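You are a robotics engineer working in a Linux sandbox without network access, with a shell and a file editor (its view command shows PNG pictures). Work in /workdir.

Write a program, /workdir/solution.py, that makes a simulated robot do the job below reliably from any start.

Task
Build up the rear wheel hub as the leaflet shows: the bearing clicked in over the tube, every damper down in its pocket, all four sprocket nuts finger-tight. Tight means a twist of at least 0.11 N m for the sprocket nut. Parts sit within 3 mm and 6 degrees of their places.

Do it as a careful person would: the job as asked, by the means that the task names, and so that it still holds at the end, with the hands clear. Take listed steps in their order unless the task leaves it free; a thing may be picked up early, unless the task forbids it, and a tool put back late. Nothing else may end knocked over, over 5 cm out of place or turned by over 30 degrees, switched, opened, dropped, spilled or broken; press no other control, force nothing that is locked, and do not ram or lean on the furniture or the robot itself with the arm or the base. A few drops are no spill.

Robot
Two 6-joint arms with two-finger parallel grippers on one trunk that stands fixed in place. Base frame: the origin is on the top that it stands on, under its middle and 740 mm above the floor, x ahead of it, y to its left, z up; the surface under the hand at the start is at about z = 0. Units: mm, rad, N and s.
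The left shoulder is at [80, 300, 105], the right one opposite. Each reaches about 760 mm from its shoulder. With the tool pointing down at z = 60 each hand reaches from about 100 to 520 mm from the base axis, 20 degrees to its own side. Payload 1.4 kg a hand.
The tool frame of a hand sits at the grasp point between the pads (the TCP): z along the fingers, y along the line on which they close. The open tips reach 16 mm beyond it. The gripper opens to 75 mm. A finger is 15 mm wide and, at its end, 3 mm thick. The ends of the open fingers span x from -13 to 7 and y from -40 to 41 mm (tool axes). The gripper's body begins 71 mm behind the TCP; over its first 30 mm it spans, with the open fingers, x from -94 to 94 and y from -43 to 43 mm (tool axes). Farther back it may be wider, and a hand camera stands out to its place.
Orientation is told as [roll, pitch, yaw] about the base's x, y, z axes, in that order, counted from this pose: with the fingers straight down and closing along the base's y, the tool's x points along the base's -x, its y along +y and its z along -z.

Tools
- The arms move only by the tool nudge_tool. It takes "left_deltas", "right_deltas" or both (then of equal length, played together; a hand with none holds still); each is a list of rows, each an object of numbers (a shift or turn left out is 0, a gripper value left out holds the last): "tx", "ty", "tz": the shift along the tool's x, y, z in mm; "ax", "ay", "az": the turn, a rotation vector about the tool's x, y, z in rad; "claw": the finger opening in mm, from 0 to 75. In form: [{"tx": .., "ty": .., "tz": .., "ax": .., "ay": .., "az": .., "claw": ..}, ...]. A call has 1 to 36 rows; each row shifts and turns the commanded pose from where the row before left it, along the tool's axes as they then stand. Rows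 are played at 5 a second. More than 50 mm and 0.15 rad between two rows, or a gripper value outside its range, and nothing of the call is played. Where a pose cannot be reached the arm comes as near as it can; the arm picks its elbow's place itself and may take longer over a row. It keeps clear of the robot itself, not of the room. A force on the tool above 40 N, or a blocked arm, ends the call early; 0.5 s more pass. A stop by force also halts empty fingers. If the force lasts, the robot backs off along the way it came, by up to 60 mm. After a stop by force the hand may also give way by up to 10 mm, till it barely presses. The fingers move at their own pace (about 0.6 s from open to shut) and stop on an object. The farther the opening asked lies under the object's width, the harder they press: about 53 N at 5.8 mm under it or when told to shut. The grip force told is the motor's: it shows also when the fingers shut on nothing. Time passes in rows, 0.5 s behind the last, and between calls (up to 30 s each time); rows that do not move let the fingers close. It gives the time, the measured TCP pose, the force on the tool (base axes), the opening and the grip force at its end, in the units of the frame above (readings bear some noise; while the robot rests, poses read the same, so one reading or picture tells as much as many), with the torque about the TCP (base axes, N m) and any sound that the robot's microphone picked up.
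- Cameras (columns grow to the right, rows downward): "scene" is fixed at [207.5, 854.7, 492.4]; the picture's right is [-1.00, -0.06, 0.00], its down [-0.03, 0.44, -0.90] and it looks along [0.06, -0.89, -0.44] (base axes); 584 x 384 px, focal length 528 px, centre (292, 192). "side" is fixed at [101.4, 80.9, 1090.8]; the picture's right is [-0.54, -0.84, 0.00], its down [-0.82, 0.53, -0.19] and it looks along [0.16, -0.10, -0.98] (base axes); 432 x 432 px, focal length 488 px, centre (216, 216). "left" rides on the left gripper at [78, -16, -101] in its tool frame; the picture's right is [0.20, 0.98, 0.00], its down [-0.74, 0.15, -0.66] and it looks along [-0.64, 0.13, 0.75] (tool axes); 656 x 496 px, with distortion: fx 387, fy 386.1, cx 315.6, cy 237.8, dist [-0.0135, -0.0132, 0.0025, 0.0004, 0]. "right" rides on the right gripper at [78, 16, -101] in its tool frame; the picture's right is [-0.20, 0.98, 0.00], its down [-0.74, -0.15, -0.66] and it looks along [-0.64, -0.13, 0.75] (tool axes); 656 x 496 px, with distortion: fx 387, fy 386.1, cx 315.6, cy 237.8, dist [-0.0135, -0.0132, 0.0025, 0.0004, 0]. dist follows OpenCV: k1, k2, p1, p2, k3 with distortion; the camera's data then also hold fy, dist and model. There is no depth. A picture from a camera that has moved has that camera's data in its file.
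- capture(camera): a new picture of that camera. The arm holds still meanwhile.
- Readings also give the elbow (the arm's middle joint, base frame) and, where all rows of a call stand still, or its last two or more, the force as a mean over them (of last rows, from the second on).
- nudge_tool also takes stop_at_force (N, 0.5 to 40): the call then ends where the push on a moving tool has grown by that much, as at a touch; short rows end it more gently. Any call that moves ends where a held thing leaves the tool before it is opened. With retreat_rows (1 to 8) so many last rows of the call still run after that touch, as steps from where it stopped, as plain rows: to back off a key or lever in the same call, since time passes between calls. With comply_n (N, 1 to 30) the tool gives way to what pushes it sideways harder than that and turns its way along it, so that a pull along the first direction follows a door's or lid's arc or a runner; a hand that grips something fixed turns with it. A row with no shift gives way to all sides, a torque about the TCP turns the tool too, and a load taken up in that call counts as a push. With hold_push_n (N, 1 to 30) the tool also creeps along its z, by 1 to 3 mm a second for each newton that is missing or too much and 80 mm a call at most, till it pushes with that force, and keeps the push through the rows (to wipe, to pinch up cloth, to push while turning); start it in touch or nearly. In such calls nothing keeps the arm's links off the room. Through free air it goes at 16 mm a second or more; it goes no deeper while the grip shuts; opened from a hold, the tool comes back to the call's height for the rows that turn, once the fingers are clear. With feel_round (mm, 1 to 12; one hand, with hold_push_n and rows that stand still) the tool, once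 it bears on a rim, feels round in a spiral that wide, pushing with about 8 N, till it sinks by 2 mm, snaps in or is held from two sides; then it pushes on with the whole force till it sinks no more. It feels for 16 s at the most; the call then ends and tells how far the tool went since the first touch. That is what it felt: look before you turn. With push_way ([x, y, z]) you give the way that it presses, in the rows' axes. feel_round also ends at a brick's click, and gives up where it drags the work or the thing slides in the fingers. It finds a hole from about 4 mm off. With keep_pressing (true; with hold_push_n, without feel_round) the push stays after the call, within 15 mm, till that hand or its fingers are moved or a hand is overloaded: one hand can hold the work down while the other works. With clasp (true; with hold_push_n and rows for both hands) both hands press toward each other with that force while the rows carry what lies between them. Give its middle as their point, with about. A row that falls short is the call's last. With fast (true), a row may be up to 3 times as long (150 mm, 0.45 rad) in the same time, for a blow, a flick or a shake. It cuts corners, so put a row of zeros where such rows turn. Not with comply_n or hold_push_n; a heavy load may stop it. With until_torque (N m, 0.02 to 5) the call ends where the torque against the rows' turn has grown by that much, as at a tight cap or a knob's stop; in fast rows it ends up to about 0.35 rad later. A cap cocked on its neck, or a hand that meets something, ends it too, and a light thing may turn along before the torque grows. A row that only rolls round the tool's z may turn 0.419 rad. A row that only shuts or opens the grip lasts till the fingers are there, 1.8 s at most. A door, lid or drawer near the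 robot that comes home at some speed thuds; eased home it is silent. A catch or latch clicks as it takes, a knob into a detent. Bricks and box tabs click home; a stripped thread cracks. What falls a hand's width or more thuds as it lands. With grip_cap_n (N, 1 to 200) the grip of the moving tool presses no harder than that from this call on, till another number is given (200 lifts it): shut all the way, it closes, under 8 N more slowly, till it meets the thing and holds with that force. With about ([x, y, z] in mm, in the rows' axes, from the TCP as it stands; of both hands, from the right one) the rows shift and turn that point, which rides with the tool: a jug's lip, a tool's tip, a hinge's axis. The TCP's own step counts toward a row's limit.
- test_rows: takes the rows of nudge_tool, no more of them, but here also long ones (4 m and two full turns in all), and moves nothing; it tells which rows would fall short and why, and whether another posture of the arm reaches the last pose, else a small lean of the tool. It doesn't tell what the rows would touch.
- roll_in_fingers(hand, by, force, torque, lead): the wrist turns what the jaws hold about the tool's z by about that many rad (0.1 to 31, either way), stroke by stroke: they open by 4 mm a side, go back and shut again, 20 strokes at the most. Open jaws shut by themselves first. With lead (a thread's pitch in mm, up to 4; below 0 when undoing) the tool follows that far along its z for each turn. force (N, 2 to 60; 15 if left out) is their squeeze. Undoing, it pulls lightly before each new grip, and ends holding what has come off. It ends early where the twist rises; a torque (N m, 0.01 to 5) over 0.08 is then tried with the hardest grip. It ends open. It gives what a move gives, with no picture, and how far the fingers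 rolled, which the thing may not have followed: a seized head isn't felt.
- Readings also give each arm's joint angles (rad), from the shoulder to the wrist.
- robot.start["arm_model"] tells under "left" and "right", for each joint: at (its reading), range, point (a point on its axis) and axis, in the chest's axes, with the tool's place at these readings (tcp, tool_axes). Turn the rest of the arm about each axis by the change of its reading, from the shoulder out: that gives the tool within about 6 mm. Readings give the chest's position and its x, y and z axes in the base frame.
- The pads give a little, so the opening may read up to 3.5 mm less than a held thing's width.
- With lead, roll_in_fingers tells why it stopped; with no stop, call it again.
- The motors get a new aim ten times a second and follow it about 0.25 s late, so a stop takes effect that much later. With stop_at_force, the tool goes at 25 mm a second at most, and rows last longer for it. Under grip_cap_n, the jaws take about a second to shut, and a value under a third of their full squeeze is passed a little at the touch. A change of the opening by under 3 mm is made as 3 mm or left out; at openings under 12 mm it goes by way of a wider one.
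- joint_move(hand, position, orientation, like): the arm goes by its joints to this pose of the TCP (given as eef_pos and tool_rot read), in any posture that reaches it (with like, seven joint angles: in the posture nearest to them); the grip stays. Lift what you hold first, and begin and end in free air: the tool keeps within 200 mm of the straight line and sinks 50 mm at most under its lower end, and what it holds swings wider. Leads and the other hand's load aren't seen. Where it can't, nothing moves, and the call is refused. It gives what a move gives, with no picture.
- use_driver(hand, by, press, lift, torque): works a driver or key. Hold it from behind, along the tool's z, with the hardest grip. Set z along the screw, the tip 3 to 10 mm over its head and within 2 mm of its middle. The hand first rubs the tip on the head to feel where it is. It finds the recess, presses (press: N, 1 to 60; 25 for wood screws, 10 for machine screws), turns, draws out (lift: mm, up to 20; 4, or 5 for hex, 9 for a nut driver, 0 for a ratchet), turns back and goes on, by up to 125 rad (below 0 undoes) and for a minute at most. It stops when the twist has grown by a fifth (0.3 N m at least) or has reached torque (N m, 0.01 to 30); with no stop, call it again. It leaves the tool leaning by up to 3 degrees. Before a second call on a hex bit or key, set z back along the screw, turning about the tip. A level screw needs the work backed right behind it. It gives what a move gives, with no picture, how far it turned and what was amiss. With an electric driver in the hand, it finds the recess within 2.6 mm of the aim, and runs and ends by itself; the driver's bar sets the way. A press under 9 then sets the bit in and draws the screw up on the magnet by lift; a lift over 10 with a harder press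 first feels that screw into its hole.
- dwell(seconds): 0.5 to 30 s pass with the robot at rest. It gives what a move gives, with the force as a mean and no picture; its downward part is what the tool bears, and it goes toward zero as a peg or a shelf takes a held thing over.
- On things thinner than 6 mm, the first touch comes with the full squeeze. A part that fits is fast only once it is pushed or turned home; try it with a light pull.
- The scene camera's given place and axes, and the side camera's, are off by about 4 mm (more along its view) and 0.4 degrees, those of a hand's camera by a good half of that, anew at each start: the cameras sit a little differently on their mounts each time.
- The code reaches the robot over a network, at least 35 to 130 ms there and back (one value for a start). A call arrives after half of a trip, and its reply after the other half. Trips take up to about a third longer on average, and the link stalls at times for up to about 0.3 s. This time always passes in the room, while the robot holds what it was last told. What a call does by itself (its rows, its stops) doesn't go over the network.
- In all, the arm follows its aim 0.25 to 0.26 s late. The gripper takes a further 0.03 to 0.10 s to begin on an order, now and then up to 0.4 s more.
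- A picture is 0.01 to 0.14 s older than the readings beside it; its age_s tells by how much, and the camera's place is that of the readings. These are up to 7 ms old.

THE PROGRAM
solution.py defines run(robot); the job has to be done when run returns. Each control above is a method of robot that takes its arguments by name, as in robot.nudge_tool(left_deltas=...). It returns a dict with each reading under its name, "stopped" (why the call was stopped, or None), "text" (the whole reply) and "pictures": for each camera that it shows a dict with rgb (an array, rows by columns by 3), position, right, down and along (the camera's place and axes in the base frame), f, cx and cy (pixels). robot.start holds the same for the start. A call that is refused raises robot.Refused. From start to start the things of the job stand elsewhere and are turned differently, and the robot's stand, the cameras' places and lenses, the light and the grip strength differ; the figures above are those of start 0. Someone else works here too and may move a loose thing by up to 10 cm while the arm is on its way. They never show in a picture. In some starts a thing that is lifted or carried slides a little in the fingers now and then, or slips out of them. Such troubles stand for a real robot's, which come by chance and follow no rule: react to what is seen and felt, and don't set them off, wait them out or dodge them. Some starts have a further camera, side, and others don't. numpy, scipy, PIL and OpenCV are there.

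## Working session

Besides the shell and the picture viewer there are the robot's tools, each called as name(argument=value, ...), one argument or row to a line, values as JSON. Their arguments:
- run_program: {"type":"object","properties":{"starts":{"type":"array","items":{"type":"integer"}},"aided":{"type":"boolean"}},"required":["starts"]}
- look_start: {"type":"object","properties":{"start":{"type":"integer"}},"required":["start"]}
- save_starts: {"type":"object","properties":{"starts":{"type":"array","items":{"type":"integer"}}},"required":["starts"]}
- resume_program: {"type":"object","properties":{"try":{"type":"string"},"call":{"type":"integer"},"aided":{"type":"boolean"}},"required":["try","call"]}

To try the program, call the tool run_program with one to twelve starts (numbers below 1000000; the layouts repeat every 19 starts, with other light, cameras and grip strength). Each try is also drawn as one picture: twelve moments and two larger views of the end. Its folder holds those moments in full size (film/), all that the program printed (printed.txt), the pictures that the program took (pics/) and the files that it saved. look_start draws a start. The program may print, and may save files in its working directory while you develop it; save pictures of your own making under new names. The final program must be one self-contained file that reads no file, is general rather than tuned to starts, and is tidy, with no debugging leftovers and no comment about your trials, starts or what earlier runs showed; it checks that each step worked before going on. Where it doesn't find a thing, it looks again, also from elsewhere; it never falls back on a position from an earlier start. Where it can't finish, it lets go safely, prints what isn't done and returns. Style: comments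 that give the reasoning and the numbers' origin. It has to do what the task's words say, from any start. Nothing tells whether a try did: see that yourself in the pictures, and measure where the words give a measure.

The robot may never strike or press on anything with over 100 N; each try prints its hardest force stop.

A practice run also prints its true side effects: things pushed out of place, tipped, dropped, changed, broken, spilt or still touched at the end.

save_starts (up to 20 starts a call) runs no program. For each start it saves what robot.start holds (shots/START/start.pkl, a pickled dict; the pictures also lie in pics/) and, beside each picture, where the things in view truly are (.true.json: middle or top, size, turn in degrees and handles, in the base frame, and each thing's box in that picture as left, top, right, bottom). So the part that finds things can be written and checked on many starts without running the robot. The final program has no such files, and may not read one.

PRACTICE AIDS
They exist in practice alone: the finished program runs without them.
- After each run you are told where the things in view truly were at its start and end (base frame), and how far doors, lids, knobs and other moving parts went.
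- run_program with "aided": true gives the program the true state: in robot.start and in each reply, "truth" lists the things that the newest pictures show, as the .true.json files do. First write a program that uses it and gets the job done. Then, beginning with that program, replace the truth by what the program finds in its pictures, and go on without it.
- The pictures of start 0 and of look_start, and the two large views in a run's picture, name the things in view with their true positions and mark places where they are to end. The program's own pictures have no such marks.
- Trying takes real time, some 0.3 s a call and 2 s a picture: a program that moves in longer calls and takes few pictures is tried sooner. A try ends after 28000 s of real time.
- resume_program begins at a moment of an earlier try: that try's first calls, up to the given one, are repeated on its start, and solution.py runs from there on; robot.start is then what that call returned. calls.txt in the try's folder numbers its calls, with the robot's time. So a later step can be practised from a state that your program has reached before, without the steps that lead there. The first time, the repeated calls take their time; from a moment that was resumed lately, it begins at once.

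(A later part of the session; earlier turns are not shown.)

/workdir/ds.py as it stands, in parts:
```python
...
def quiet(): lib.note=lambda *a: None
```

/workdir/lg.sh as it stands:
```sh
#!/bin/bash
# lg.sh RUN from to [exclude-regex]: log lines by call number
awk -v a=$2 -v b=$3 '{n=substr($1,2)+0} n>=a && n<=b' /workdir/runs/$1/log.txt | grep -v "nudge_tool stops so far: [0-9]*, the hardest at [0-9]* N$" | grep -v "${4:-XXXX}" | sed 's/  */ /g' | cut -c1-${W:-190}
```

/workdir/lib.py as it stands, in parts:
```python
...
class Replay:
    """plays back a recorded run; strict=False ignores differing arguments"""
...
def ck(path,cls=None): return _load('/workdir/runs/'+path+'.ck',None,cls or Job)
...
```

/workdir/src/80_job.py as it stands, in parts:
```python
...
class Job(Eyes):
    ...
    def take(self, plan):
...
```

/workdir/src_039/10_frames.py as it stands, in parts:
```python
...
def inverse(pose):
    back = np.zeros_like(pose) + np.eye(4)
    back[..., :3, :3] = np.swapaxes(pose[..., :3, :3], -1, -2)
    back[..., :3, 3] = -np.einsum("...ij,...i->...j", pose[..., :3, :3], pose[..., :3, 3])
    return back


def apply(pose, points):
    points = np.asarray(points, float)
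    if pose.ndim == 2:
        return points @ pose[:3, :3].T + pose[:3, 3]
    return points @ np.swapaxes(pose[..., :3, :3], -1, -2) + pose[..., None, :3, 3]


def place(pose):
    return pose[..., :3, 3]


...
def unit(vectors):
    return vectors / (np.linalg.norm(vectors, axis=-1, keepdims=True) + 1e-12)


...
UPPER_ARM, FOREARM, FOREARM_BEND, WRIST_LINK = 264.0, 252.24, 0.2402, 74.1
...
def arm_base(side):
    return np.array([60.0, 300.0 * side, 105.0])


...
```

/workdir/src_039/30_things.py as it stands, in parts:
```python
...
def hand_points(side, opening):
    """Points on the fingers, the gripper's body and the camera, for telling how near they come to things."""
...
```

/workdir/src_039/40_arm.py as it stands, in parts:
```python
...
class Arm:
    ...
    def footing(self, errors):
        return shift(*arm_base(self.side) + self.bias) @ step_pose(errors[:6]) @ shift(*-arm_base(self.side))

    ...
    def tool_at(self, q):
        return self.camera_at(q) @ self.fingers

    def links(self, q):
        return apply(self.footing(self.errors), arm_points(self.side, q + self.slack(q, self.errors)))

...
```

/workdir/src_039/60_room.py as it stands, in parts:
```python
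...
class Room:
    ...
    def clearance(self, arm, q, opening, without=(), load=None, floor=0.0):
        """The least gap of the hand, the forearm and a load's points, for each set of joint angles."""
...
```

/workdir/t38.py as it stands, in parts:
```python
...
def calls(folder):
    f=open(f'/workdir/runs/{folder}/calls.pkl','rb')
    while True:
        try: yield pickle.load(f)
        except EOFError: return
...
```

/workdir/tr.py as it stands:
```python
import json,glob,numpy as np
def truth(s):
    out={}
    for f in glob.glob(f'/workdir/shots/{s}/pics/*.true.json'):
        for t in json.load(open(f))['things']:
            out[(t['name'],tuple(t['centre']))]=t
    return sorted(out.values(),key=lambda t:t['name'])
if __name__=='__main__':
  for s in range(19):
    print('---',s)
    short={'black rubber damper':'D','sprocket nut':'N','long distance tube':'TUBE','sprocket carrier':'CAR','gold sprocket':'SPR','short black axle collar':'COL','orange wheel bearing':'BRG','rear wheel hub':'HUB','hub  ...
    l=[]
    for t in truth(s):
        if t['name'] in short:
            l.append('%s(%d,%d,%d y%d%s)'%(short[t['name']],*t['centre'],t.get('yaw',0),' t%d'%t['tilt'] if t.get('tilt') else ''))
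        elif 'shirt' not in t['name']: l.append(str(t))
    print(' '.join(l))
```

```bash
cd /workdir && cat > t42.py <<'EOF'
from ds import *
import sys
quiet()
def show(name,ns,armname='right'):
    R=Replay(name); job=ck(name+'/survey'); arm=[a for a in job.arms if a.name==armname][0]
    for n in ns:
        c=R.calls[n]
        if c[0]!='nudge_tool': continue
        arm.take(c[2]); q=arm.joints
        P=hand_points(arm.side,arm.opening); sh,el,pi,wr=arm.links(q); W=apply(arm.tool_at(q),P)
        b=apply(arm.footing(arm.errors),arm_base(arm.side))
        al=np.clip(((W-sh)@(el-sh))/UPPER_ARM**2,0,1); d=np.linalg.norm(W-sh-al[:,None]*(el-sh),axis=1); k=d.argmin()
        rb=np.where(W[:,2]<150,np.linalg.norm((W-b)[:,:2],axis=1),999); j=rb.argmin()
        print(n,'q',q,'upper %.0f at'%d[k],P[k].round(),'along %.2f'%al[k],'| base r %.0f z %.0f'%(rb[j],W[j,2]),P[j].round(),'rel',(W[j]-b).round(),'F',c[2][armname+'_contact_force'],c[2][armname+'_ft_torque'], 'clr %.0f'%job.room.clearance(arm,q,arm.opening,job.room.things[1:],None,-100))
show('039_start121',range(40,49)); show('039_start124',range(490,500))
EOF
python3 t42.py; ls runs/039_start121/film | head -20; ls runs/039_start121/pics | head
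```

```text
41 q [ 1.74 -0.46  2.55  1.04 -0.45  1.44] upper 79 at [-61.  43. -66.] along 0.00 | base r 98 z 135 [ -44.   43. -101.] rel [ 1. 98. 34.] F [-1.3, 0.1, -0.1] [-0.02, 0.06, -0.02] clr -1
43 q [ 1.64 -0.43  2.6   0.93 -0.43  1.54] upper 81 at [-61.  43. -83.] along 0.00 | base r 101 z 70 [-72.  43. -60.] rel [  4. 100. -31.] F [-4.2, 1.3, 16.7] [-0.74, 1.79, -0.31] clr 27
44 q [ 1.64 -0.43  2.61  0.93 -0.44  1.54] upper 81 at [-61.  43. -83.] along 0.00 | base r 100 z 69 [-72.  43. -60.] rel [  4. 100. -32.] F [-5.3, 2.0, 22.2] [-0.97, 2.34, -0.38] clr 26
45 q [ 1.63 -0.44  2.62  0.93 -0.43  1.55] upper 79 at [-61.  43. -83.] along 0.00 | base r 98 z 68 [-72.  43. -60.] rel [  5.  98. -33.] F [-9.0, 2.0, 24.5] [-1.15, 2.58, -0.44] clr -1
46 q [ 1.63 -0.44  2.61  0.93 -0.43  1.55] upper 80 at [-61.  43. -83.] along 0.00 | base r 99 z 68 [-72.  43. -60.] rel [  5.  98. -33.] F [-6.4, 1.7, 25.7] [-1.19, 2.8, -0.33] clr -0
47 q [ 1.62 -0.45  2.61  0.93 -0.4   1.56] upper 80 at [-61.  43. -83.] along 0.00 | base r 99 z 70 [-72.  43. -60.] rel [  3.  99. -31.] F [-0.7, 2.3, 12.9] [-0.66, 1.43, -0.29] clr 24
48 q [ 1.69 -0.49  2.53  1.06 -0.42  1.49] upper 79 at [-61.  43. -66.] along 0.00 | base r 98 z 118 [-61.  43. -83.] rel [-3. 98. 17.] F [0.3, 2.3, 1.6] [-0.01, 0.08, 0.04] clr -1
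490 q [-0.34 -0.57  1.91  1.4  -0.   -0.01] upper 82 at [ 106.   -3. -110.] along 0.51 | base r 999 z 196 [-6. 37. 16.] rel [172. -18.  90.] F [0.6, -0.4, 0.9] [0.02, 0.04, -0.02] clr 35
492 q [ 1.34 -0.24  2.45  1.16 -0.32  1.41] upper 92 at [-61.  43. -66.] along 0.00 | base r 112 z 103 [-61.  43. -66.] rel [ 33. 107.  -4.] F [-1.5, -0.5, 0.7] [0.0, -0.02, -0.01] clr 35
494 q [ 1.31 -0.25  2.53  1.07 -0.32  1.5 ] upper 86 at [-61.  43. -66.] along 0.00 | base r 102 z 81 [-78.  43. -66.] rel [ 24. 100. -26.] F [-1.4, 1.8, -0.2] [0.0, 0.01, -0.01] clr 35
495 q [ 1.29 -0.26  2.54  1.07 -0.33  1.52] upper 85 at [-61.  43. -83.] along 0.00 | base r 101 z 81 [-78.  43. -66.] rel [ 26.  98. -26.] F [0.6, 3.2, 0.5] [0.04, 0.04, -0.05] clr 35
496 q [ 1.29 -0.26  2.54  1.07 -0.33  1.52] upper 85 at [-61.  43. -83.] along 0.00 | base r 101 z 81 [-78.  43. -66.] rel [ 26.  98. -26.] F [-0.3, 1.8, 0.3] [0.01, 0.01, 0.01] clr 35
497 q [ 1.29 -0.26  2.54  1.07 -0.33  1.52] upper 85 at [-61.  43. -83.] along 0.00 | base r 101 z 81 [-78.  43. -66.] rel [ 26.  98. -26.] F [-0.9, 2.1, 0.6] [0.0, 0.01, -0.04] clr 35
498 q [ 1.29 -0.26  2.54  1.07 -0.33  1.52] upper 85 at [-61.  43. -83.] along 0.00 | base r 101 z 81 [-78.  43. -66.] rel [ 26.  98. -26.] F [-0.7, 1.4, -0.1] [0.0, 0.01, 0.0] clr 35
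499 q [ 1.35 -0.29  2.45  1.18 -0.32  1.47] upper 86 at [-61.  43. -66.] along 0.00 | base r 106 z 110 [-61.  43. -66.] rel [ 33. 101.   3.] F [0.0, 1.3, -0.6] [-0.02, 0.0, 0.03] clr 35
00_0s.png
01_38s.png
02_86s.png
03_135s.png
04_193s.png
05_273s.png
06_340s.png
07_468s.png
08_659s.png
09_865s.png
10_959s.png
11_1091s.png
000_left.json
000_left.png
000_right.json
000_right.png
000_scene.json
000_scene.png
000_side.json
000_side.png
005_right.json
005_right.png
```

View /workdir/start0/pics/000_scene.png

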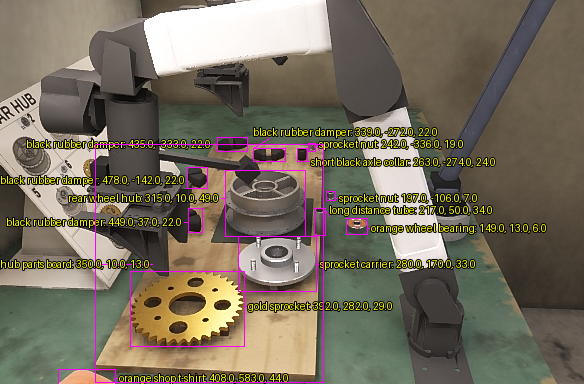

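```bash
cd /workdir && cat > t43.py <<'EOF'
from ds import *
quiet()
name='039_start121'; R=Replay(name); job=ck(name+'/survey'); arm=job.arms[0]
for n in (43,46):
    arm.take(R.calls[n][2]); q=arm.joints; P=hand_points(arm.side,arm.opening); T=arm.tool_at(q); W=apply(T,P); print(T.round(2), arm.links(q), apply(arm.footing(arm.errors),arm_base(-1)))
    F=np.array(R.calls[n][2]['right_contact_force']); M=1000*np.array(R.calls[n][2]['right_ft_torque'])
    r0=np.cross(F,M)/(F@F); u=unit(F)
    for s in (-20,0,20,40,60,80,100,120): p=place(T)+r0+s*u; print(s,p.round(),apply(inverse(T),p).round())
    k=np.argsort(W[:,2]); print([(P[i].round(),W[i].round()) for i in k if P[i,2]<-50][:6])
EOF
python3 t43.py; python3 - <<'EOF'
import cv2,numpy as np
a=cv2.imread('/workdir/runs/039_start121/film/05_273s.png'); print(a.shape)
b=cv2.imread('/workdir/start0/pics/000_scene.png')[250:384,360:520]; b=cv2.resize(b,None,fx=4,fy=4,interpolation=cv2.INTER_CUBIC)
c=cv2.imread('/workdir/start0/pics/000_side.png'); c=cv2.resize(c,(536,536))
cv2.imwrite('/workdir/v/a.png',np.hstack([(255*(b/255)**.6).astype(np.uint8),(255*(c/255)**.7).astype(np.uint8)]))
EOF
```

```text
[[   0.92   -0.01    0.38  157.35]
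 [  -0.     -1.     -0.02 -161.04]
 [   0.38    0.01   -0.92   41.49]
 [   0.      0.      0.      1.  ]] [[  62.5  -283.64  101.04]
 [  64.29 -391.2   342.14]
 [  53.75 -156.41  250.56]
 [  55.   -158.72  176.5 ]] [  63.52 -303.62  101.12]
-20 [  61. -208.    0.] [-105.   47.    2.]
0 [  56. -207.   20.] [-102.   46.  -18.]
20 [  51. -205.   39.] [-99.  45. -38.]
40 [  46. -204.   58.] [-96.  44. -57.]
60 [  41. -202.   78.] [-94.  43. -77.]
80 [  36. -201.   97.] [-91.  41. -97.]
100 [  31. -199.  116.] [ -88.   40. -117.]
120 [  27. -198.  136.] [ -85.   39. -136.]
[(array([-92., -43., -60.]), array([  49., -117.,   61.])), (array([-92., -16., -60.]), array([  49., -144.,   61.])), (array([-92.,  16., -60.]), array([  49., -176.,   62.])), (array([-92.,  43., -60.]), array([  49., -203.,   62.])), (array([-94., -43., -66.]), array([  46., -117.,   66.])), (array([-94., -29., -66.]), array([  45., -131.,   66.]))]
[[   0.93   -0.01    0.38  158.32]
 [  -0.     -1.     -0.02 -163.22]
 [   0.38    0.02   -0.92   39.44]
 [   0.      0.      0.      1.  ]] [[  62.67 -283.63  101.05]
 [  63.61 -392.49  341.56]
 [  55.08 -158.1   248.75]
 [  56.31 -160.41  174.7 ]] [  63.52 -303.62  101.12]
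-20 [  60. -211.   -2.] [-107.   48.    2.]
0 [  55. -210.   17.] [-104.   47.  -17.]
20 [  51. -208.   36.] [-101.   46.  -37.]
40 [  46. -207.   56.] [-98.  45. -57.]
60 [  41. -206.   75.] [-95.  44. -77.]
80 [  36. -205.   94.] [-92.  43. -96.]
100 [  31. -203.  114.] [ -89.   42. -116.]
120 [  26. -202.  133.] [ -86.   41. -136.]
[(array([-92., -43., -60.]), array([  50., -119.,   59.])), (array([-92., -16., -60.]), array([  50., -146.,   60.])), (array([-92.,  16., -60.]), array([  50., -178.,   60.])), (array([-92.,  43., -60.]), array([  50., -205.,   61.])), (array([-94., -43., -66.]), array([  47., -119.,   64.])), (array([-94., -29., -66.]), array([  47., -133.,   64.]))]
(400, 640, 3)
```

View /workdir/v/a.png

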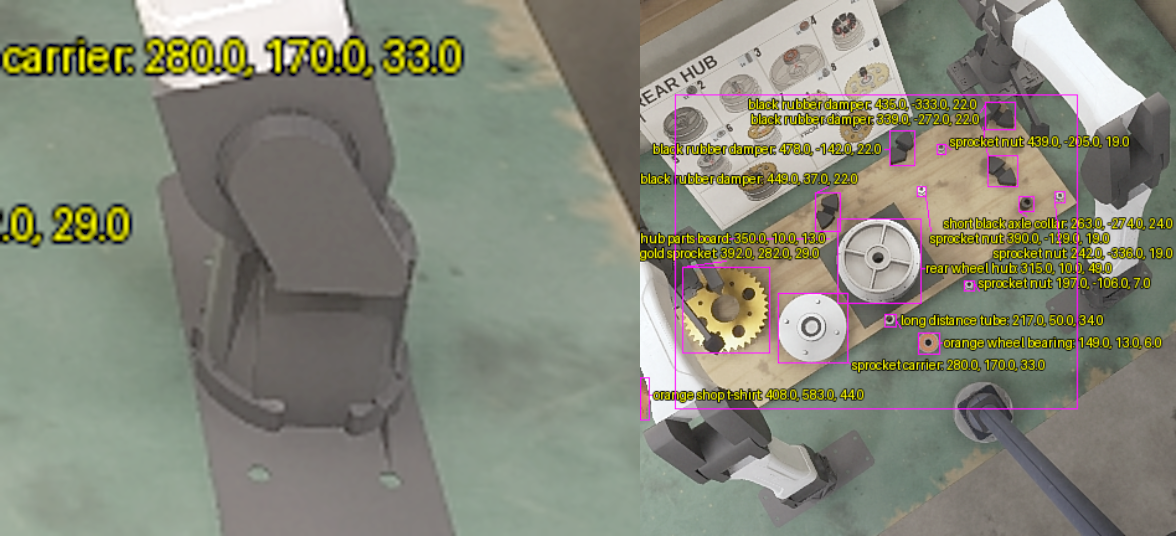

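```bash
cd /workdir && sed -n 1,58p src/55_parts.py; sed -n 135,300p src/55_parts.py
```

```text
# ---------------------------------------------------------------- finding the small parts

# How each kind can rest on a flat top: (turn from upright, yaws that look different in degrees).
ALL_ROUND, HALF_ROUND = range(0, 360, 15), range(0, 180, 15)
ON_SIDE, ON_HEAD = turn(Y, 90 * DEG), turn(X, np.pi)
NUT_ON_SIDE = turn(Y, 100 * DEG)  # on its flange and its upper edge, rolled any way
RESTS = {
    TUBE: [(np.eye(4), [0]), (ON_SIDE, HALF_ROUND)],
    COLLAR: [(np.eye(4), [0]), (ON_SIDE, HALF_ROUND)],
    BEARING: [(np.eye(4), [0]), (ON_SIDE, HALF_ROUND)],
    NUT: [(np.eye(4), [0, 15, 30, 45]), (ON_HEAD, [0, 30])]
    + [(NUT_ON_SIDE @ turn(Z, roll * DEG), ALL_ROUND) for roll in (0, 20, 40)],
    DAMPER: [(np.eye(4), ALL_ROUND), (ON_HEAD, ALL_ROUND), (ON_SIDE, ALL_ROUND), (inverse(ON_SIDE), ALL_ROUND)],
}
LEAST_EDGE = {TUBE: 10, COLLAR: 12, BEARING: 20, NUT: 5, DAMPER: 18}  # mm; about a third of what a clear view gives


def set_on(kind, attitude, x, y, level):
    """The pose of a thing turned so, with its middle over (x, y) and its lowest point on the level."""
    middle = apply(attitude, kind.middle)
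    return shift(x - middle[0], y - middle[1], level - apply(attitude, kind.points)[:, 2].min()) @ attitude


def over_board(board, point):
    """How far the point lies inside the board's nearest edge, and the way out over that edge."""
    local = apply(inverse(board.pose), point)[:2]
    axis = np.argmin(BOARD_HALF - np.abs(local))
    return (BOARD_HALF - np.abs(local))[axis], board.pose[:3, axis] * np.sign(local[axis])


def on_levels(kind, pose, view, board):
    """Where on its line of sight a thing that lies flat can rest: on the board, or on the table beside it."""
    ray, lowest = apply(pose, kind.middle) - place(view.pose), apply(pose, kind.points)[:, 2].min()
    above, beside = (shift(*ray * (level - lowest) / ray[2]) @ pose for level in (BOARD_TOP, 0.0))
    # Where the board's edge runs is known to 3 mm, and the guess may be turned a little.
    borne, clear = beyond_board(board, apply(above, kind.middle)) < 3, beyond_board(board, apply(beside, kind.points)).min() > -6
    return [there for there, can in ((above, borne), (beside, clear)) if can]


def guesses_at(kind, view, pixel, board, rare):
    """The poses that a thing may have whose middle shows at this pixel: (pose, whether it rests flat)."""
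    inside, outward = over_board(board, view.on_level(pixel, 15)[0])
    rests = RESTS[kind][:1] if kind in (BEARING, DAMPER) and not rare else RESTS[kind]
    guesses = [(turn(Z, yaw * DEG) @ rest, BOARD_TOP * (inside > 0), True) for rest, yaws in rests for yaw in yaws]
    if kind in (BEARING, DAMPER) and -32 < inside < 6:
        leans = [turn(np.cross(Z, outward), lean * DEG) for lean in (18, 34, 50)]
        guesses += [(lean @ turn(Z, yaw * DEG), 0.0, False) for lean in leans for yaw in RESTS[kind][0][1]]
    for attitude, level, flat in guesses:
        height = apply(set_on(kind, attitude, 0, 0, level), kind.middle)[2]
        yield set_on(kind, attitude, *view.on_level(pixel, height)[0, :2], level), flat


def evidence(shape, pose, view):
    """How much edge a pose explains: pixels of it that show, less pixels that are missing. Also the mean contrast."""
    edges = carried(pose, view.edges_of(shape, pose))
    edges = edges[~view.on_seams(edges)]
    if len(edges) < 8:
        return 0.0, 0.0
def clear_views(views, point, radius):
    """The views that show all around a point, the nearest and steepest first."""
    ring = np.vstack([point + ring_points(radius, 0, 8), point])
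    clear = [view for view in views if view.shows(ring).all()]
    return sorted(clear, key=lambda view: np.linalg.norm(place(view.pose) - point) ** 2 / (view.pose[2, 3] - point[2]))


def polished(guesses, views, board):
    """The best sighting from these and from small turns of them, which get a fit out of a false hold; or None."""
    sightings = []
    for part in guesses:
        kind, coarse, outward = part.kind, [view.coarse(part) for view in views], over_board(board, part.middle)[1]
        yaws = [yaw * Z for yaw in (-8, 8) if kind is DAMPER or abs(part.pose[2, 2]) < 0.5]
        rolls = [roll * part.pose[:3, 2] for roll in (-20, 20) if kind is NUT]
        leans = [lean * np.cross(Z, outward) for lean in (-16, -8, 8, 16) if not part.flat]
        for turning in [0 * Z] + yaws + rolls + leans:
            pose = about(part.middle, turn(turning * DEG)) @ part.pose
            pose = slid(kind.shape, pose, coarse[0], max(5, round(5 * coarse[0].scale(part.middle))))[1]
            for there in on_levels(kind, pose, views[0], board) if part.flat else [pose]:
                sightings.append(Sighting(kind, Sighting(kind, there, part.flat, coarse, board).pose, part.flat, views, board))
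    return max(sightings, key=lambda one: one.score, default=None)


def sightings_at(view, point, kinds, board, rare):
    """The likeliest few of all that may lie near the line of sight to a point."""
    sightings = []
    for kind in kinds:
        coarse = view.coarse(Thing(kind, shift(*point - kind.middle)))
        reach = {DAMPER: 22, TUBE: 18, BEARING: 12}.get(kind, 8) * coarse.scale(point)
        slides = []
        for pose, flat in guesses_at(kind, coarse, coarse.pixels(point), board, rare):
            pose = slid(kind.shape, pose, coarse, reach, max(1.5, reach / 12))[1]
            for there in on_levels(kind, pose, coarse, board) if flat else [pose]:
                there = slid(kind.shape, there, coarse, 2, 1)[1]
                slides.append((evidence(kind.shape, there, coarse)[0], there, flat))
        slides.sort(key=lambda slide: -slide[0])
        sightings += [Sighting(kind, pose, flat, [coarse], board) for _, pose, flat in slides[:6]]
    return sorted((one for one in sightings if looks_like(one.kind, one.pose, view)), key=lambda one: -one.score)[:5]


def overlap(thing, other):
    points = [np.vstack([apply(one.pose, one.kind.points), one.middle]) for one in (thing, other)]
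    return any(solid.distance(apply(inverse(one.pose), inner)).min() < -2.0
               for one, inner in zip((other, thing), points) for solid in one.kind.bulk)


def part_at(view, point, kinds, board, others, known, rare):
    """The likeliest part near the line of sight to a point, or None. Other views have their say where they show the place."""

    def guesses_in(view, point):
        return [one for one in sightings_at(view, point, kinds, board, rare)
                if not any(overlap(one, thing) for thing in known if thing.kind not in (BOARD, MAT))]

    guesses = guesses_in(view, point)
    if not guesses or guesses[0].contrast < 0.45:
        return None
    views = [view] + clear_views([other for other in others if other is not view], guesses[0].middle, 14)[:2]
    sightings = [Sighting(one.kind, one.pose, one.flat, views, board) for one in guesses]
    for again in views[:0:-1]:
        best = max(sightings, key=lambda one: one.score)
        if not 0.45 < best.contrast < 0.7:
            break
        sightings += [Sighting(one.kind, one.pose, one.flat, views, board) for one in guesses_in(again, best.middle)]
    best = max(sightings, key=lambda one: one.score)
    if 0.48 < best.contrast < 0.7:
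        best = max(best, polished([best], views, board) or best, key=lambda one: one.score)
    note("   at", point, len(views), len(sightings), best.kind.name, int(tilt_of(best.pose) / DEG), best.middle.round(), int(best.score), round(best.contrast, 2), best.sure)
    return best if best.sure else None


def odd_spots(view, board, mat):
    """Where the picture stands out from the board, the mat or the table: (how much, point, how much darker)."""
    colours, shown = from_above(view, BOARD_TOP)
    points, logs = map_points(BOARD_TOP), np.log(np.maximum(colours, 0.1))
    parts = np.stack([logs.mean(2), 3 * (logs[..., 0] - logs[..., 1]), 3 * (logs[..., 1] - logs[..., 2])], -1).astype(np.float32)
    off_board = beyond_board(board, points)
    off_mat = np.abs(apply(inverse(mat.pose), points)[..., :2]).max(-1) - MAT_HALF
    odd = np.zeros_like(parts)
    for ground in ((off_board < -1.5) & (off_mat > 3), off_mat < -3, (off_board > 1.5) & (off_board < 170)):
        weight = ground & shown
        if weight.sum() > 200:
            usual = np.median(parts[weight], axis=0)
            plain = (weight & (np.linalg.norm(parts - usual, axis=2) < 0.3)).astype(np.float32)[..., None]
            smooth = cv2.blur(parts * plain, (31, 31)) + 0.02 * usual
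            odd[weight] = (parts - smooth / (cv2.blur(plain, (31, 31))[..., None] + 0.02))[weight]
    size = cv2.GaussianBlur(np.linalg.norm(odd, axis=2), (0, 0), 2.0)
    darkness = cv2.GaussianBlur(-odd[..., 0], (0, 0), 2.0)
    # No part fills two fifths of a square of 100 mm; cloth and the table's edge do.
    crowded = cv2.blur((size > 0.2).astype(np.float32), (51, 51)) > 0.4 * cv2.blur(shown.astype(np.float32), (51, 51))
    return [(size[cell], points[cell], darkness[cell]) for cell in map(tuple, peaks_of(size, 9, 0.2)) if not crowded[cell]]


def find_parts(fresh, views, board, mat, known, missing, rare=False):
    """Tries the odd spots of the fresh views, the plainest first, until a part for each of the missing kinds is found.

    A faint sighting may be a shadow or a corner of something else, so it counts only after all the clear ones.
    """
    missing, found, faint, spots, tried = list(missing), [], [], [], []

    def accept(part):
        if part.kind in missing and not any(overlap(part, other) for other in found):
            found.append(part)
            missing.remove(part.kind)

    for view in fresh:
        for size, point, darkness in odd_spots(view.behind(known), board, mat):
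            room = view.shows(point + ring_points(28, 0, 8)).mean()
            spots.append((min(size, 0.6) * room ** 2 / np.linalg.norm(place(view.pose) - point), view, point, darkness))
    for _, view, point, darkness in sorted(spots, key=lambda spot: -spot[0]):
        kinds = [kind for kind in RESTS if kind in missing and (darkness > 0.2 or not kind.shape.dark)]
        if not kinds or sum(np.linalg.norm(point - other) < 18 for other in tried) > 1:
            continue
        foot = view.on_level(view.pixels(point), BOARD_TOP if beyond_board(board, point) < 0 else 4.0)
        if view.behind(known + found + [part for part in faint if part.witnesses > 2]).shows(foot, 3.0)[0]:
            tried.append(point)
            part = part_at(view, point, kinds, board, [other.behind(known + found) for other in views], known + found, rare)
            if part and part.contrast > 0.66 and part.score * part.witnesses > 36:
                accept(part)
            elif part:
                faint.append(part)
    for part in sorted(faint, key=lambda part: -(part.contrast - 0.5) * np.sqrt(part.witnesses * part.score)):
        accept(part)
    return found


# ---------------------------------------------------------------- parts that have dropped on a big thing

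DECKS = {HUB: 62.0, CARRIER: 28.0, SPROCKET: 6.0, WHEEL: 28.0}  # about how high on each a dropped part comes to rest


def attitudes_of(kind):
    """How a part may rest on a big thing: (turn from upright, whether it is aslant)."""
    rests = RESTS.get(kind, [(np.eye(4), np.arange(0, 90, 9))])
    slants = {NUT: [], COLLAR: [], TUBE: [], BEARING: [20, 40], DAMPER: [18]}.get(kind, [7, 14, 22])
    yield from ((turn(Z, yaw * DEG) @ rest, False) for rest, yaws in rests for yaw in yaws)
    for slant in slants:
        for axis in ring_points(1, 0, min(slant // 2 + 3, 6 if kind in RESTS else 12)):
            yield from ((turn(axis, slant * DEG) @ turn(Z, yaw * DEG), True) for yaw in rests[0][1])


def fallen_on(view, kind, stand, known):
    """A part that has dropped on the stand, or None. The ground is too busy there for odd spots, so all places are tried."""
    steps, half = np.arange(-60, 61, 30 if kind.radius < 25 else 40), view.coarse(Thing(kind, stand.pose))
    coarse, eye, poses = half.coarse(Thing(kind, stand.pose)), place(view.pose), []
    twins = np.reshape([thing.middle - eye for thing in known if thing.kind is kind], (-1, 3))
    for x, y, z in apply(stand.pose, [[x, y, DECKS[stand.kind]] for x in steps for y in steps if np.hypot(x, y) < 75]):
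        slides = []
        for attitude, aslant in attitudes_of(kind):
            pose = set_on(kind, attitude, x, y, z)
            # Aslant, its low side hangs over an edge.
            pose = shift(z=aslant * (z + 0.3 * kind.height - apply(pose, kind.middle)[2])) @ pose
            merit, pose = slid(kind.shape, pose, coarse, 0.6 * (steps[1] - steps[0]) * coarse.scale(place(pose)))
            if (np.linalg.norm(np.cross(twins, unit(apply(pose, kind.middle) - eye)), axis=1) > 12).all():
                slides.append(((merit - 0.25) * len(coarse.edges_of(kind.shape, pose)), pose))
        poses += [pose for _, pose in sorted(slides, key=lambda slide: -slide[0])[:4]]
    for rough in (coarse, half):
        poses = [Fit(kind.shape, pose, [rough], [0.1, 0.1, 0.2, 10, 10, 6], (4, 3, 2, 2)).pose for pose in poses]
    best = likeliest(kind.shape, poses, view, [0.1, 0.1, 0.2, 10, 10, 3])
    part = Thing(kind, best.pose, False)
    note("   fallen", kind.name, part.middle.round(), int(tilt_of(best.pose) / DEG), round(best.score / view.scale(part.middle)), round(best.contrast, 2), round(best.share, 2))
    note("view", view, part)
    # False fits among teeth, holes and ribs reach 0.6 in both measures; true ones 0.8.
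    sure = best.contrast > 0.67 and best.share > 0.62 and best.score > LEAST_EDGE.get(kind, 50) * view.scale(part.middle)
    return part if sure else None
```

```bash
cd /workdir && grep -a -h "PLAN" runs/03[5-9]*/log.txt | python3 -c "
import sys,re
import numpy as np
P=[]
for l in sys.stdin:
    m=re.search(r'PLAN (\w+) \[([^\]]*)\]',l); P.append([float(x) for x in m.group(2).split()])
P=np.array(P); print(np.sort(P[:,0])[-40:]); print(np.sort(P[:,0])[:10]); print(np.sort(P[:,1])[:10],np.sort(P[:,1])[-10:])
"; W=200 ./lg.sh 039_start125 575 720 "at \[\|test_rows\|base " | head -70
```

```text
[495. 497. 499. 500. 501. 502. 502. 502. 503. 503. 503. 503. 503. 504.
 504. 504. 504. 504. 504. 505. 505. 505. 507. 508. 508. 508. 509. 509.
 510. 511. 561. 568. 582. 595. 601. 615. 615. 658. 658. 687.]
[ 57.  89.  94.  96.  97.  98.  99. 113. 113. 114.]
[-469. -469. -467. -465. -435. -432. -429. -429. -387. -386.] [328. 328. 328. 329. 329. 331. 334. 343. 430. 431.]
[575 2382s] tighten 0.25 free 0.03 along 1.47 12.1
[577 2389s] tighten 0.31 free 0.03 along 1.73 12.1
[578 2390s] nut depth 12.45 guess 11.2 0.6 0.7 12.1 0.31
[581 2397s] checkpoint left2
[581 2397s] PLAN nut [329. -38. 19.] 0 left lean -4 cost 6.01 True [32. 32. 48.]
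[586 2405s] other (0, 0.0) None
[586 2405s] see nut (0, 0.0, True, array([ 0. , 0. , 0. , 0.03, -0.04, -0.09]), 'z', 12.02700431400032)
[586 2405s] TROUBLE the nut isn't where it was
[592 2416s] seek ['nut'] right [332. -95. 261.] [('nut', array([ 601., -162., 8.]), 98)]
[592 2420s] PLAN nut [ 601. -162. 8.] 98 right lean -144 cost 39.55 False [250. -80. 20.]
[595 2427s] other (0, 0.0) None
[595 2427s] see nut (0, 0.0, True, array([ 0. , 0. , 0. , 4.8 , 19.27, -0.07]), 'z', 8.948168821113725)
[595 2427s] TROUBLE the nut isn't where it was
[599 2433s] seek ['nut'] right [379. -98. 195.] []
[604 2445s] seek ['nut'] left [410. -47. 231.] [('nut', array([ 582., -174., 8.]), 100)]
[604 2448s] PLAN nut [ 582. -174. 8.] 100 right lean -138 cost 36.97 False [150. 120. 9.]
[609 2462s] other (-21, 0.28) (-11, 0.33, 100)
[609 2462s] see nut (-21, 0.28, True, array([ 0.53, 0.93, -1.4 , 0.57, 5. , 0.07]), 'z', 9.588752610167948)
[609 2462s] TROUBLE the nut isn't where it was
[613 2468s] seek ['nut'] right [ 480. -338. 250.] []
[616 2472s] seek ['nut'] right [ 491. -166. 243.] []
[619 2479s] seek ['nut'] right [ 445. -209. 262.] []
[622 2482s] seek ['nut'] right [475. -21. 247.] []
[625 2488s] seek ['nut'] right [ 399. -249. 198.] []
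[630 2500s] seek ['nut'] left [273. 419. 265.] []
[635 2511s] seek ['nut'] right [ 372. -227. 220.] []
[640 2518s] seek ['nut'] left [227. 190. 256.] []
[643 2523s] seek ['nut'] left [402. 122. 246.] []
[646 2532s] seek ['nut'] left [117. 67. 232.] []
[651 2542s] seek ['nut'] right [409. -71. 246.] []
[654 2546s] seek ['nut'] right [391. -37. 274.] [('nut', array([329., -40., 19.]), 0)]
[654 2546s] PLAN nut [329. -40. 19.] 0 left lean -4 cost 6.51 True [32. 32. 48.]
[659 2554s] other (0, 0.0) None
[659 2554s] see nut (0, 0.0, True, array([ 0. , 0. , 0. , 0.35, -0.46, -0.97]), 'z', 12.070768288555028)
[659 2554s] TROUBLE the nut isn't where it was
[665 2565s] seek ['nut'] right [351. -85. 273.] []
[668 2570s] seek ['nut'] right [ 207. -108. 225.] []
[673 2579s] seek ['nut'] left [ 267. -124. 223.] []
[678 2587s] seek ['nut'] right [143. -61. 234.] []
[683 2601s] seek ['nut'] left [426. 247. 229.] [('nut', array([ 687., -432., 8.]), 101)]
[683 2604s] PLAN nut [ 687. -432. 8.] 101 right lean -150 cost 42.46 False [150. 120. 7.]
[688 2616s] other (-33, 0.22) (-18, 0.28, 99)
[688 2616s] see nut (-33, 0.22, True, array([ 2.75, 1.27, -9.22, -6.29, -5.75, -0.52]), 'z', 8.932042077271904)
[688 2616s] TROUBLE the nut isn't where it was
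[692 2623s] seek ['nut'] right [ 408. -500. 222.] []
[695 2630s] seek ['nut'] right [ 419. -334. 265.] []
[700 2643s] seek ['nut'] left [255. 478. 244.] []
[705 2656s] seek ['nut'] right [302. -54. 240.] []
[708 2664s] seek ['nut'] right [ 231. -435. 253.] []
[713 2677s] seek ['nut'] left [330. 172. 248.] []
[718 2687s] seek ['nut'] right [ 133. -164. 256.] []
```

```bash
cd /workdir && grep -a -h " at \[.*True" runs/03[6-9]*/log.txt | sed 's/  */ /g' | python3 -c "
import sys,re
for l in sys.stdin:
    m=re.findall(r'\[([^\]]*)\]',l)
    if float(m[2].split()[0])>530: print(l.strip())
" | head -50; for a in "124 76 112" "124 140 165" "124 700 730"; do set -- $a; echo "=== $a"; W=170 ./lg.sh 039_start$1 $2 $3 "at \[\|test_rows\|base "; done
```

```text
=== 124 76 112
[77 375s] took bearing 36.0 [ 0.07 -0.13 0.03 -1.12 0.25 0.2 ]
[79 381s] held bearing 0.6 231 0.71 [-0.51 0.84 0. 0.2 0.47 -1.06] 36.0
[79 381s] onward True 1.5 [ 0. 0. 72.] 0
[82 388s] wide 0.53 165 0.62 -> 0.57 172 0.63
[82 388s] held bearing 0.53 165 0.62 [ 0.63 -0.83 -0. 0.35 -0. 0.04] 36.0
[84 391s] held bearing 0.56 208 0.68 [-0.45 -0.87 -0. -0.18 0. -0.02] 36.0
[84 391s] trim [-0.63 0.47 -0.15]
[86 397s] held bearing 0.67 221 0.77 [ 0.42 5.6 -0.02 0.01 -0. 0.09] 36.0
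[86 397s] stands [-0.84 5.14 0.17 -0.27 -0.2 -3.63] lag 3.7 [3.6, 0.2, 11.7]
[86 397s] TROUBLE the bearing has tipped in the fingers
[88 405s] onward True 1.5 [ 0. 0. 72.] 0
[91 409s] held bearing 0.58 192 0.67 [ 0.2 0.33 -0.02 0.17 -0.03 -0.08] 36.0
[93 412s] held bearing 0.66 224 0.71 [ 0.28 0.26 -0.02 0.1 -0.03 -0.19] 36.0
[93 412s] trim [ 0.84 -0.76 -0.8 ]
[95 418s] held bearing 0.68 205 0.78 [-0.37 6.73 0.11 0.26 0.01 0.15] 36.0
[95 419s] stands [-0.04 6.38 -0.07 0.71 0.36 -4.89] lag 2.56 [3.7, -1.3, 11.7]
[95 419s] TROUBLE the bearing has tipped in the fingers
[97 427s] onward True 1.73 [ 0. 0. 72.] 0
[100 430s] held bearing 0.64 220 0.73 [ 0.35 0.3 -0.07 0.16 0. -0.09] 35.6
[102 434s] held bearing 0.7 213 0.72 [-0.58 0.21 0.13 -0.06 0.05 0. ] 35.6
[102 434s] trim [ 1.96 -0.12 0.37]
[104 439s] held bearing 0.75 180 0.74 [-0.05 0.85 0.01 -0.13 0.02 0.03] 36.0
[104 439s] by ray -1.86
[104 439s] stands [ 0.14 0.74 -0.34 -1.17 -0.9 -0.7 ] lag 5.26 [0.4, -0.9, 15.7]
[106 455s] held bearing 0.77 186 0.77 [-0.6 3.88 0.14 0.04 0.19 0.15] 35.6
[106 455s] by ray -2.94
[106 455s] stands [ 0.88 4.68 -0.83 -2.12 -0.05 -0.7 ] lag 3.6 [-0.6, 1.7, 8.3]
[106 455s] TROUBLE the bearing has tipped in the fingers
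[108 462s] onward False inf [150. 0. 6.] 0
=== 124 140 165
[142 526s] > nudge_tool heard: snap
[142 526s] press 10.77 8.95 [2.2, -1.1, 24.7] True
[143 528s] felt 0.53 left 0
[146 534s] seated bearing 0.72 237 0.83 high -0.49 tilt 0.43 [0.28 0.05]
[146 534s] checkpoint left11
[146 535s] PLAN damper [306. -57. 23.] 0 left lean 0 cost 2.14 True [38. 0. 80.]
[149 540s] see damper (282, 0.86, True, array([-0.02, -0.11, 0.24, 1.12, 1.46, -0.99]), 'z', 12.018084046242505)
[153 549s] took damper 0.0 [ 0.07 0.03 0.08 0.23 0.33 -1.24]
[153 549s] TROUBLE the damper wasn't between the fingers
[160 562s] seek ['damper'] right [297. -94. 256.] [('damper', array([397., -57., 20.]), 1)]
[160 563s] PLAN damper [397. -57. 20.] 1 left lean 8 cost 2.87 True [ -0. -38. 80.]
[165 574s] see damper (266, 0.84, True, array([ 0.09, 0.22, 0.09, -0.51, 0.05, 0.36]), 'z', 11.183883404641621)
=== 124 700 730
[702 2737s] wide 0.49 42 0.59 -> 0.61 48 0.62
[702 2737s] held collar 0.49 42 0.59 [ 0.85 -2.8 0.15 -1.11 -0.4 0.1 ] 20.5
[704 2740s] wide 0.51 36 0.56 -> 0.67 51 0.64
[704 2740s] held collar 0.51 36 0.56 [-0.21 -1.16 -0.05 -0.69 0.14 0.1 ] 20.5
[704 2740s] trim [0.68 0.99 0.71]
[706 2747s] held collar 0.56 40 0.65 [ 0.22 1.74 0.06 0.49 -0.09 0.2 ] 20.5
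[706 2747s] by ray -2.52
[706 2747s] stands [-2.45 -0.19 0.4 0.08 -1.27 -0.7 ] lag 5.21 [0.4, 4.1, 11.4]
[708 2765s] wide 0.47 21 0.5 -> 0.49 44 0.58
[708 2765s] held collar 0.47 21 0.5 [ 0.43 2.38 0.1 0.59 -0.33 0.28] 20.5
[708 2765s] by ray -0.44
[708 2765s] stands [-5.39 -0.12 -0.14 -0.43 -5.02 -0.44] lag 5.25 [-0.1, 1.6, 7.4]
[710 2774s] held collar 0.7 43 0.66 [ 0.44 2.06 0.1 0.69 -0.04 0.22] 20.5
[710 2774s] stands [-6.55 -0.71 0.1 0.38 -0.14 -6.37] lag 2.0 [0.7, 0.4, 1.0]
[710 2774s] TROUBLE the collar has tipped in the fingers
[712 2781s] onward True 1.42 [ 0. 0. 47.] 0
[715 2792s] held collar 0.54 57 0.65 [ 0.08 -2.3 -0.04 -0.89 0.19 0.19] 20.5
[717 2795s] held collar 0.59 63 0.67 [ 1.1 2.06 0.22 0.5 -0.58 0.16] 20.5
[717 2795s] trim [0.81 0.05 1.48]
[719 2800s] held collar 0.81 63 0.78 [ 0.09 -0.56 -0.01 -0.3 0.06 0. ] 20.5
[719 2801s] by ray -1.59
[719 2801s] stands [ 0.52 -0.04 -0.3 0.03 -0.06 -0.7 ] lag 5.6 [-1.0, -1.6, 11.7]
[721 2812s] held collar 0.84 62 0.76 [ 0.03 -0.37 -0.01 -0.04 -0.05 0.08] 20.5
[721 2812s] stands [-0.33 0.67 0.12 -0.61 1.16 -6.51] lag 1.01 [-2.8, 3.3, -2.5]
[723 2817s] held collar 0.83 55 0.72 [-0.17 -0.14 -0.03 -0.08 0.09 0.02] 20.5
[723 2817s] stands [ -0.42 0.52 0.16 -0.75 1.08 -10.6 ] lag 1.21 [1.5, -0.5, 1.4]Traceback (most recent call last):
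  File "<string>", line 5, in <module>
    if float(m[2].split()[0])>530: print(l.strip())
             ~^^^
IndexError: list index out of range
```

```bash
cd /workdir && grep -a -h " at \[.*True" runs/03[6-9]*/log.txt | sed 's/  */ /g' | python3 -c "
import sys,re
for l in sys.stdin:
    m=re.findall(r'\[([^\]]*)\]',l)
    if len(m)>2 and float(m[2].split()[0])>525: print(l.strip())
" | head -50; for a in "132 196 240" "128 88 116" "126 508 524" "125 310 356"; do set -- $a; echo "=== $a"; W=170 ./lg.sh 039_start$1 $2 $3 "at \[\|base "; done
```

```text
[149 461s] at [ 654. -378. 12.] 1 5 nut 98 [ 658. -375. 7.] 13 0.58 True
[35 231s] at [574. 168. 12.] 1 5 nut 100 [573. 167. 7.] 21 0.59 True
[35 232s] at [570. 180. 12.] 1 5 nut 179 [575. 194. 6.] 17 0.56 True
[35 232s] at [570. 198. 12.] 1 5 nut 99 [575. 203. 7.] 21 0.6 True
[35 233s] at [612. 62. 12.] 1 5 nut 100 [615. 70. 7.] 36 0.66 True
[131 435s] at [ 564. -164. 12.] 1 5 nut 100 [ 561. -166. 7.] 15 0.6 True
[131 435s] at [ 608. -176. 12.] 1 5 nut 100 [ 611. -166. 7.] 5 0.58 True
[702 2895s] at [ 598. -232. 12.] 1 5 nut 99 [ 590. -216. 8.] 7 0.64 True
[702 2896s] at [ 628. -274. 12.] 1 5 nut 100 [ 640. -288. 8.] 5 0.56 True
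[909 3372s] at [ 598. -202. 12.] 1 5 nut 100 [ 615. -212. 8.] 8 0.71 True
[909 3372s] at [ 566. -176. 12.] 1 5 nut 100 [ 578. -182. 8.] 8 0.7 True
[909 3372s] at [ 638. -234. 12.] 1 5 nut 100 [ 658. -248. 8.] 9 0.75 True
[32 252s] at [ 594. -168. 12.] 1 5 nut 97 [ 595. -163. 8.] 12 0.83 True
[592 2416s] at [ 602. -168. 12.] 1 5 nut 98 [ 601. -162. 8.] 17 0.85 True
[604 2444s] at [ 580. -176. 12.] 1 5 nut 100 [ 582. -174. 8.] 13 0.67 True
[683 2600s] at [ 642. -348. 12.] 1 5 nut 101 [ 687. -432. 8.] 10 0.76 True
=== 132 196 240
[197 652s] checkpoint left8
[197 653s] PLAN damper [510. 2. 20.] 61 left lean -84 cost 16.07 False [ 310. -100. 28.]
[200 659s] board 0.63 25 [ 1.15 -0.83 0. ]
[200 662s] other (86, 0.59) (76, 0.55, 29)
[200 662s] see damper (86, 0.59, False, array([ -4.24, -10.16, 3.92, -7.82, 0.07, -7.05]), 'z', 41.68658596800603)
[200 662s] TROUBLE the damper lies otherwise than it seemed
[201 667s] PLAN damper [508. 2. 19.] 51 left lean -66 cost 12.06 False [150. -0. 15.]
[204 671s] board 0.36 9 [0. 0. 0.]
[204 674s] other (40, 0.47) (113, 0.56, 49)
[204 674s] see damper (113, 0.56, False, array([-15.06, -0.97, -8.15, -19.04, 25.25, 0.58]), 'z', 42.26995254321735)
[204 674s] TROUBLE the damper lies otherwise than it seemed
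[205 679s] PLAN damper [487. 17. 23.] 49 left lean -60 cost 9.2 False [150. 120. 13.]
[208 684s] board 0.51 11 [0. 0. 0.]
[208 688s] other (-13, 0.37) (132, 0.66, 33)
[208 688s] see damper (132, 0.66, False, array([ 8.73, -15.11, 12.94, 16.49, -27.09, -10.42]), 'z', 31.8457456857699)
[208 688s] TROUBLE the damper lies otherwise than it seemed
[209 694s] PLAN damper [511. 0. 20.] 33 left lean -54 cost 7.52 False [ 310. -100. 22.]
[212 700s] board 0.57 23 [ 0.63 -1. 0. ]
[212 703s] other (117, 0.65) (81, 0.64, 32)
[212 703s] see damper (117, 0.65, False, array([ 0.77, -0.81, 0.37, -3.97, 0.99, -2.19]), 'z', 29.654237182793008)
[219 713s] took damper 28.4 [ 0.19 0.08 0.31 0.61 0.02 -0.3 ]
[221 717s] held damper 0.66 228 0.75 [ 1.82 3.76 1.24 -0.82 0.27 0.92] 28.4
[221 718s] onward False inf [150. 120. 13.] 9
[227 745s] PLAN damper [150. 120. 10.] 0 left lean -8 cost 2.35 True [ 0. 38. 80.]
[227 746s] TROUBLE the left hand has no clear way
[228 748s] PLAN damper [150. 120. 10.] 0 left lean -24 cost 4.88 True [ 0. 38. 80.]
[228 749s] TROUBLE the left hand has no clear way
[229 752s] PLAN damper [150. 120. 10.] 0 right lean -16 cost 6.16 True [ 0. 38. 80.]
[234 760s] see damper (307, 0.8, True, array([-0.25, -0.21, 3.72, 1.64, 2.26, 2.52]), 'z', 2.521740104265529)
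[239 766s] took damper 28.2 [ 0.01 0.05 0.08 0.43 0.42 -0.08]
=== 128 88 116
[89 345s] held bearing 0.74 290 0.87 [-0.06 0.16 0.01 -0.19 -0.03 0.35] 36.0
[89 345s] by ray -1.16
[89 345s] stands [-1.98 -0.06 0.05 -0.24 -1.91 -0.7 ] lag 5.74 [0.9, 4.3, 11.5]
[91 365s] held bearing 0.75 295 0.88 [-0.16 0.04 0.02 -0.18 -0.03 0.32] 36.0
[91 365s] by ray -0.97
[91 365s] stands [-1.86 -0.06 -0.61 -0.89 -1.69 -0.7 ] lag 5.26 [2.0, 3.2, 12.2]
[93 380s] held bearing 0.7 273 0.82 [ 0.25 -3.56 -0.04 -0.59 -0.07 0.16] 36.0
[93 380s] by ray 0.89
[93 380s] stands [ 2.16 -0.38 -0.15 0.36 1.23 0. ] lag 6.74 [2.1, 1.1, 13.4]
[95 399s] held bearing 0.75 289 0.84 [ 0.08 -1.43 -0.02 -0.37 -0.08 0.12] 36.0
[95 399s] by ray -1.77
[95 399s] stands [ 2.88 -0.36 -0.56 -0.57 -1.6 -0.7 ] lag 5.58 [0.5, 3.5, 13.5]
[97 411s] held bearing 0.74 309 0.86 [-0.15 0.34 0.01 -0.08 -0.04 0.34] 36.0
[97 411s] by ray 0.96
[97 411s] stands [ 3.23 -0.4 0.08 1.35 2.13 -0. ] lag 7.04 [1.4, 3.0, 15.4]
[99 422s] held bearing 0.76 297 0.86 [ 0.09 -0.82 -0.01 -0.32 -0.02 0.11] 36.0
[99 422s] by ray -2.08
[99 422s] stands [ 3.64 -0.39 0.23 -0.33 -0.63 -0.7 ] lag 4.58 [1.9, 4.0, 10.3]
[101 440s] held bearing 0.73 301 0.86 [-0.08 0.84 0.01 0.1 -0.02 0.25] 36.0
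[101 440s] by ray -0.91
[101 440s] stands [ 2.56 -0.11 -0.4 -0.59 -1.76 -0.7 ] lag 4.59 [-4.0, -5.0, 4.2]
[103 451s] held bearing 0.74 302 0.86 [-0. 0.01 0. -0.16 -0.04 0.25] 36.0
[103 451s] by ray 1.02
[103 451s] stands [ 3.1 -0.49 0.02 0.89 1.42 0. ] lag 7.21 [1.2, 2.9, 15.4]
[105 469s] held bearing 0.76 296 0.85 [ 0.11 -0.87 -0.01 -0.32 -0.03 0.08] 36.0
[105 469s] by ray -2.01
[105 469s] stands [ 3.36 -0.3 -0.63 -0.59 -1.47 -0.7 ] lag 5.6 [2.2, 4.4, 12.6]
[107 479s] held bearing 0.74 313 0.86 [-0.17 0.68 0.01 -0.01 -0.03 0.35] 36.0
[107 480s] by ray 0.95
[107 480s] stands [ 3.47 -0.28 0.16 1.27 2.7 0. ] lag 6.93 [0.4, 2.4, 14.2]
[109 489s] held bearing 0.76 301 0.86 [ 0.13 -0.84 -0.01 -0.3 -0.03 0.07] 36.0
[109 490s] by ray -2.04
[109 490s] stands [ 3.98 -0.24 0.17 -0.01 -0.66 -0.7 ] lag 4.46 [1.8, 3.1, 11.2]
[111 507s] held bearing 0.72 301 0.86 [ 0.04 0.86 0. 0.11 -0.05 0.25] 36.0
[111 507s] by ray -0.96
[111 507s] stands [ 2.9 -0.31 -0.82 -0.59 -1.72 -0.7 ] lag 4.82 [3.0, 5.6, 10.5]
[111 507s] TROUBLE the bearing doesn't go in
[113 516s] onward False inf [150. 0. 6.] 0
=== 126 508 524
[509 2186s] see nut (73, 0.77, True, array([ -0.15, 0.33, -12.16, -2.67, -0.9 , 0.26]), 'z', 0.2604490668580388)
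[517 2193s] took nut 15.8 [ 0.02 0.12 0.07 -0. 0.57 -0.18]
[517 2193s] TROUBLE the fingers didn't close on the nut as they should
[519 2195s] PLAN nut [147. -1. 7.] 0 left lean -8 cost 4.01 True [32. 32. 48.]
[522 2199s] see nut (96, 0.89, True, array([-0.04, -0.33, 1.47, 1.77, 0.07, -0.13]), 'z', 0.1257555617749814)
=== 125 310 356
[310 896s] held sprocket 0.87 261 0.82 [-0.01 -1.14 -0.15 -0.23 0.01 -0.39] 47.5
[310 896s] stands [-2.31 -1.16 0.09 1.26 -0.4 -6.92] lag -0.26 [-0.1, -0.1, -2.0]
[312 901s] held sprocket 0.9 158 0.75 [ 0.03 0.34 0.06 0.31 -0.03 -0.07] 47.5
[312 901s] stands [ -2.1 -0.97 0.07 1. -0.41 -16.55] lag 0.72 [1.5, -1.7, 5.3]
[316 912s] seated sprocket 0.84 173 0.75 high 0.14 tilt 0.3 [0.33 0.08]
[316 912s] checkpoint left5
[316 912s] PLAN nut [120. -74. 7.] 0 left lean 0 cost 3.08 True [-32. 32. 48.]
[316 913s] TROUBLE the left hand has no clear way
[317 916s] PLAN nut [120. -74. 7.] 0 left lean -4 cost 3.73 True [-32. 32. 48.]
[320 921s] see nut (64, 0.74, True, array([-0.01, 0.45, 6.76, 1.48, -1.72, -0.05]), 'z', 0.5909689894132548)
[325 927s] took nut 15.8 [ 0.09 -0.03 0.14 0.34 -0.43 -0.48]
[325 927s] TROUBLE the fingers didn't close on the nut as they should
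[327 930s] PLAN nut [121. -76. 7.] 0 right lean -4 cost 3.77 True [-32. -32. 48.]
[332 941s] see nut (83, 0.85, True, array([-0.01, -0.31, -1.16, 2.72, 4.49, -0.52]), 'z', 0.06711935368485117)
[338 947s] took nut 15.8 [-0.01 0.15 0.14 0.22 0.11 -0.8 ]
[338 947s] TROUBLE the fingers didn't close on the nut as they should
[340 949s] PLAN nut [124. -71. 6.] 0 left lean -8 cost 3.86 True [-32. 32. 48.]
[345 958s] see nut (61, 0.72, True, array([-0.2 , 0.43, -1.31, 0.5 , -7.46, 0.54]), 'z', 0.6039892327878839)
[351 964s] took nut 15.5 [-0.04 0.15 -0.15 -1.38 0.65 -0.07]
[352 966s] > nudge_tool stopped in row 5 (left hand): the held thing left the tool; the commanded pose is now the measured one
[352 966s] TROUBLE stopped in row 5 (left hand): the held thing left the tool; the commanded pose is now the measured one
```

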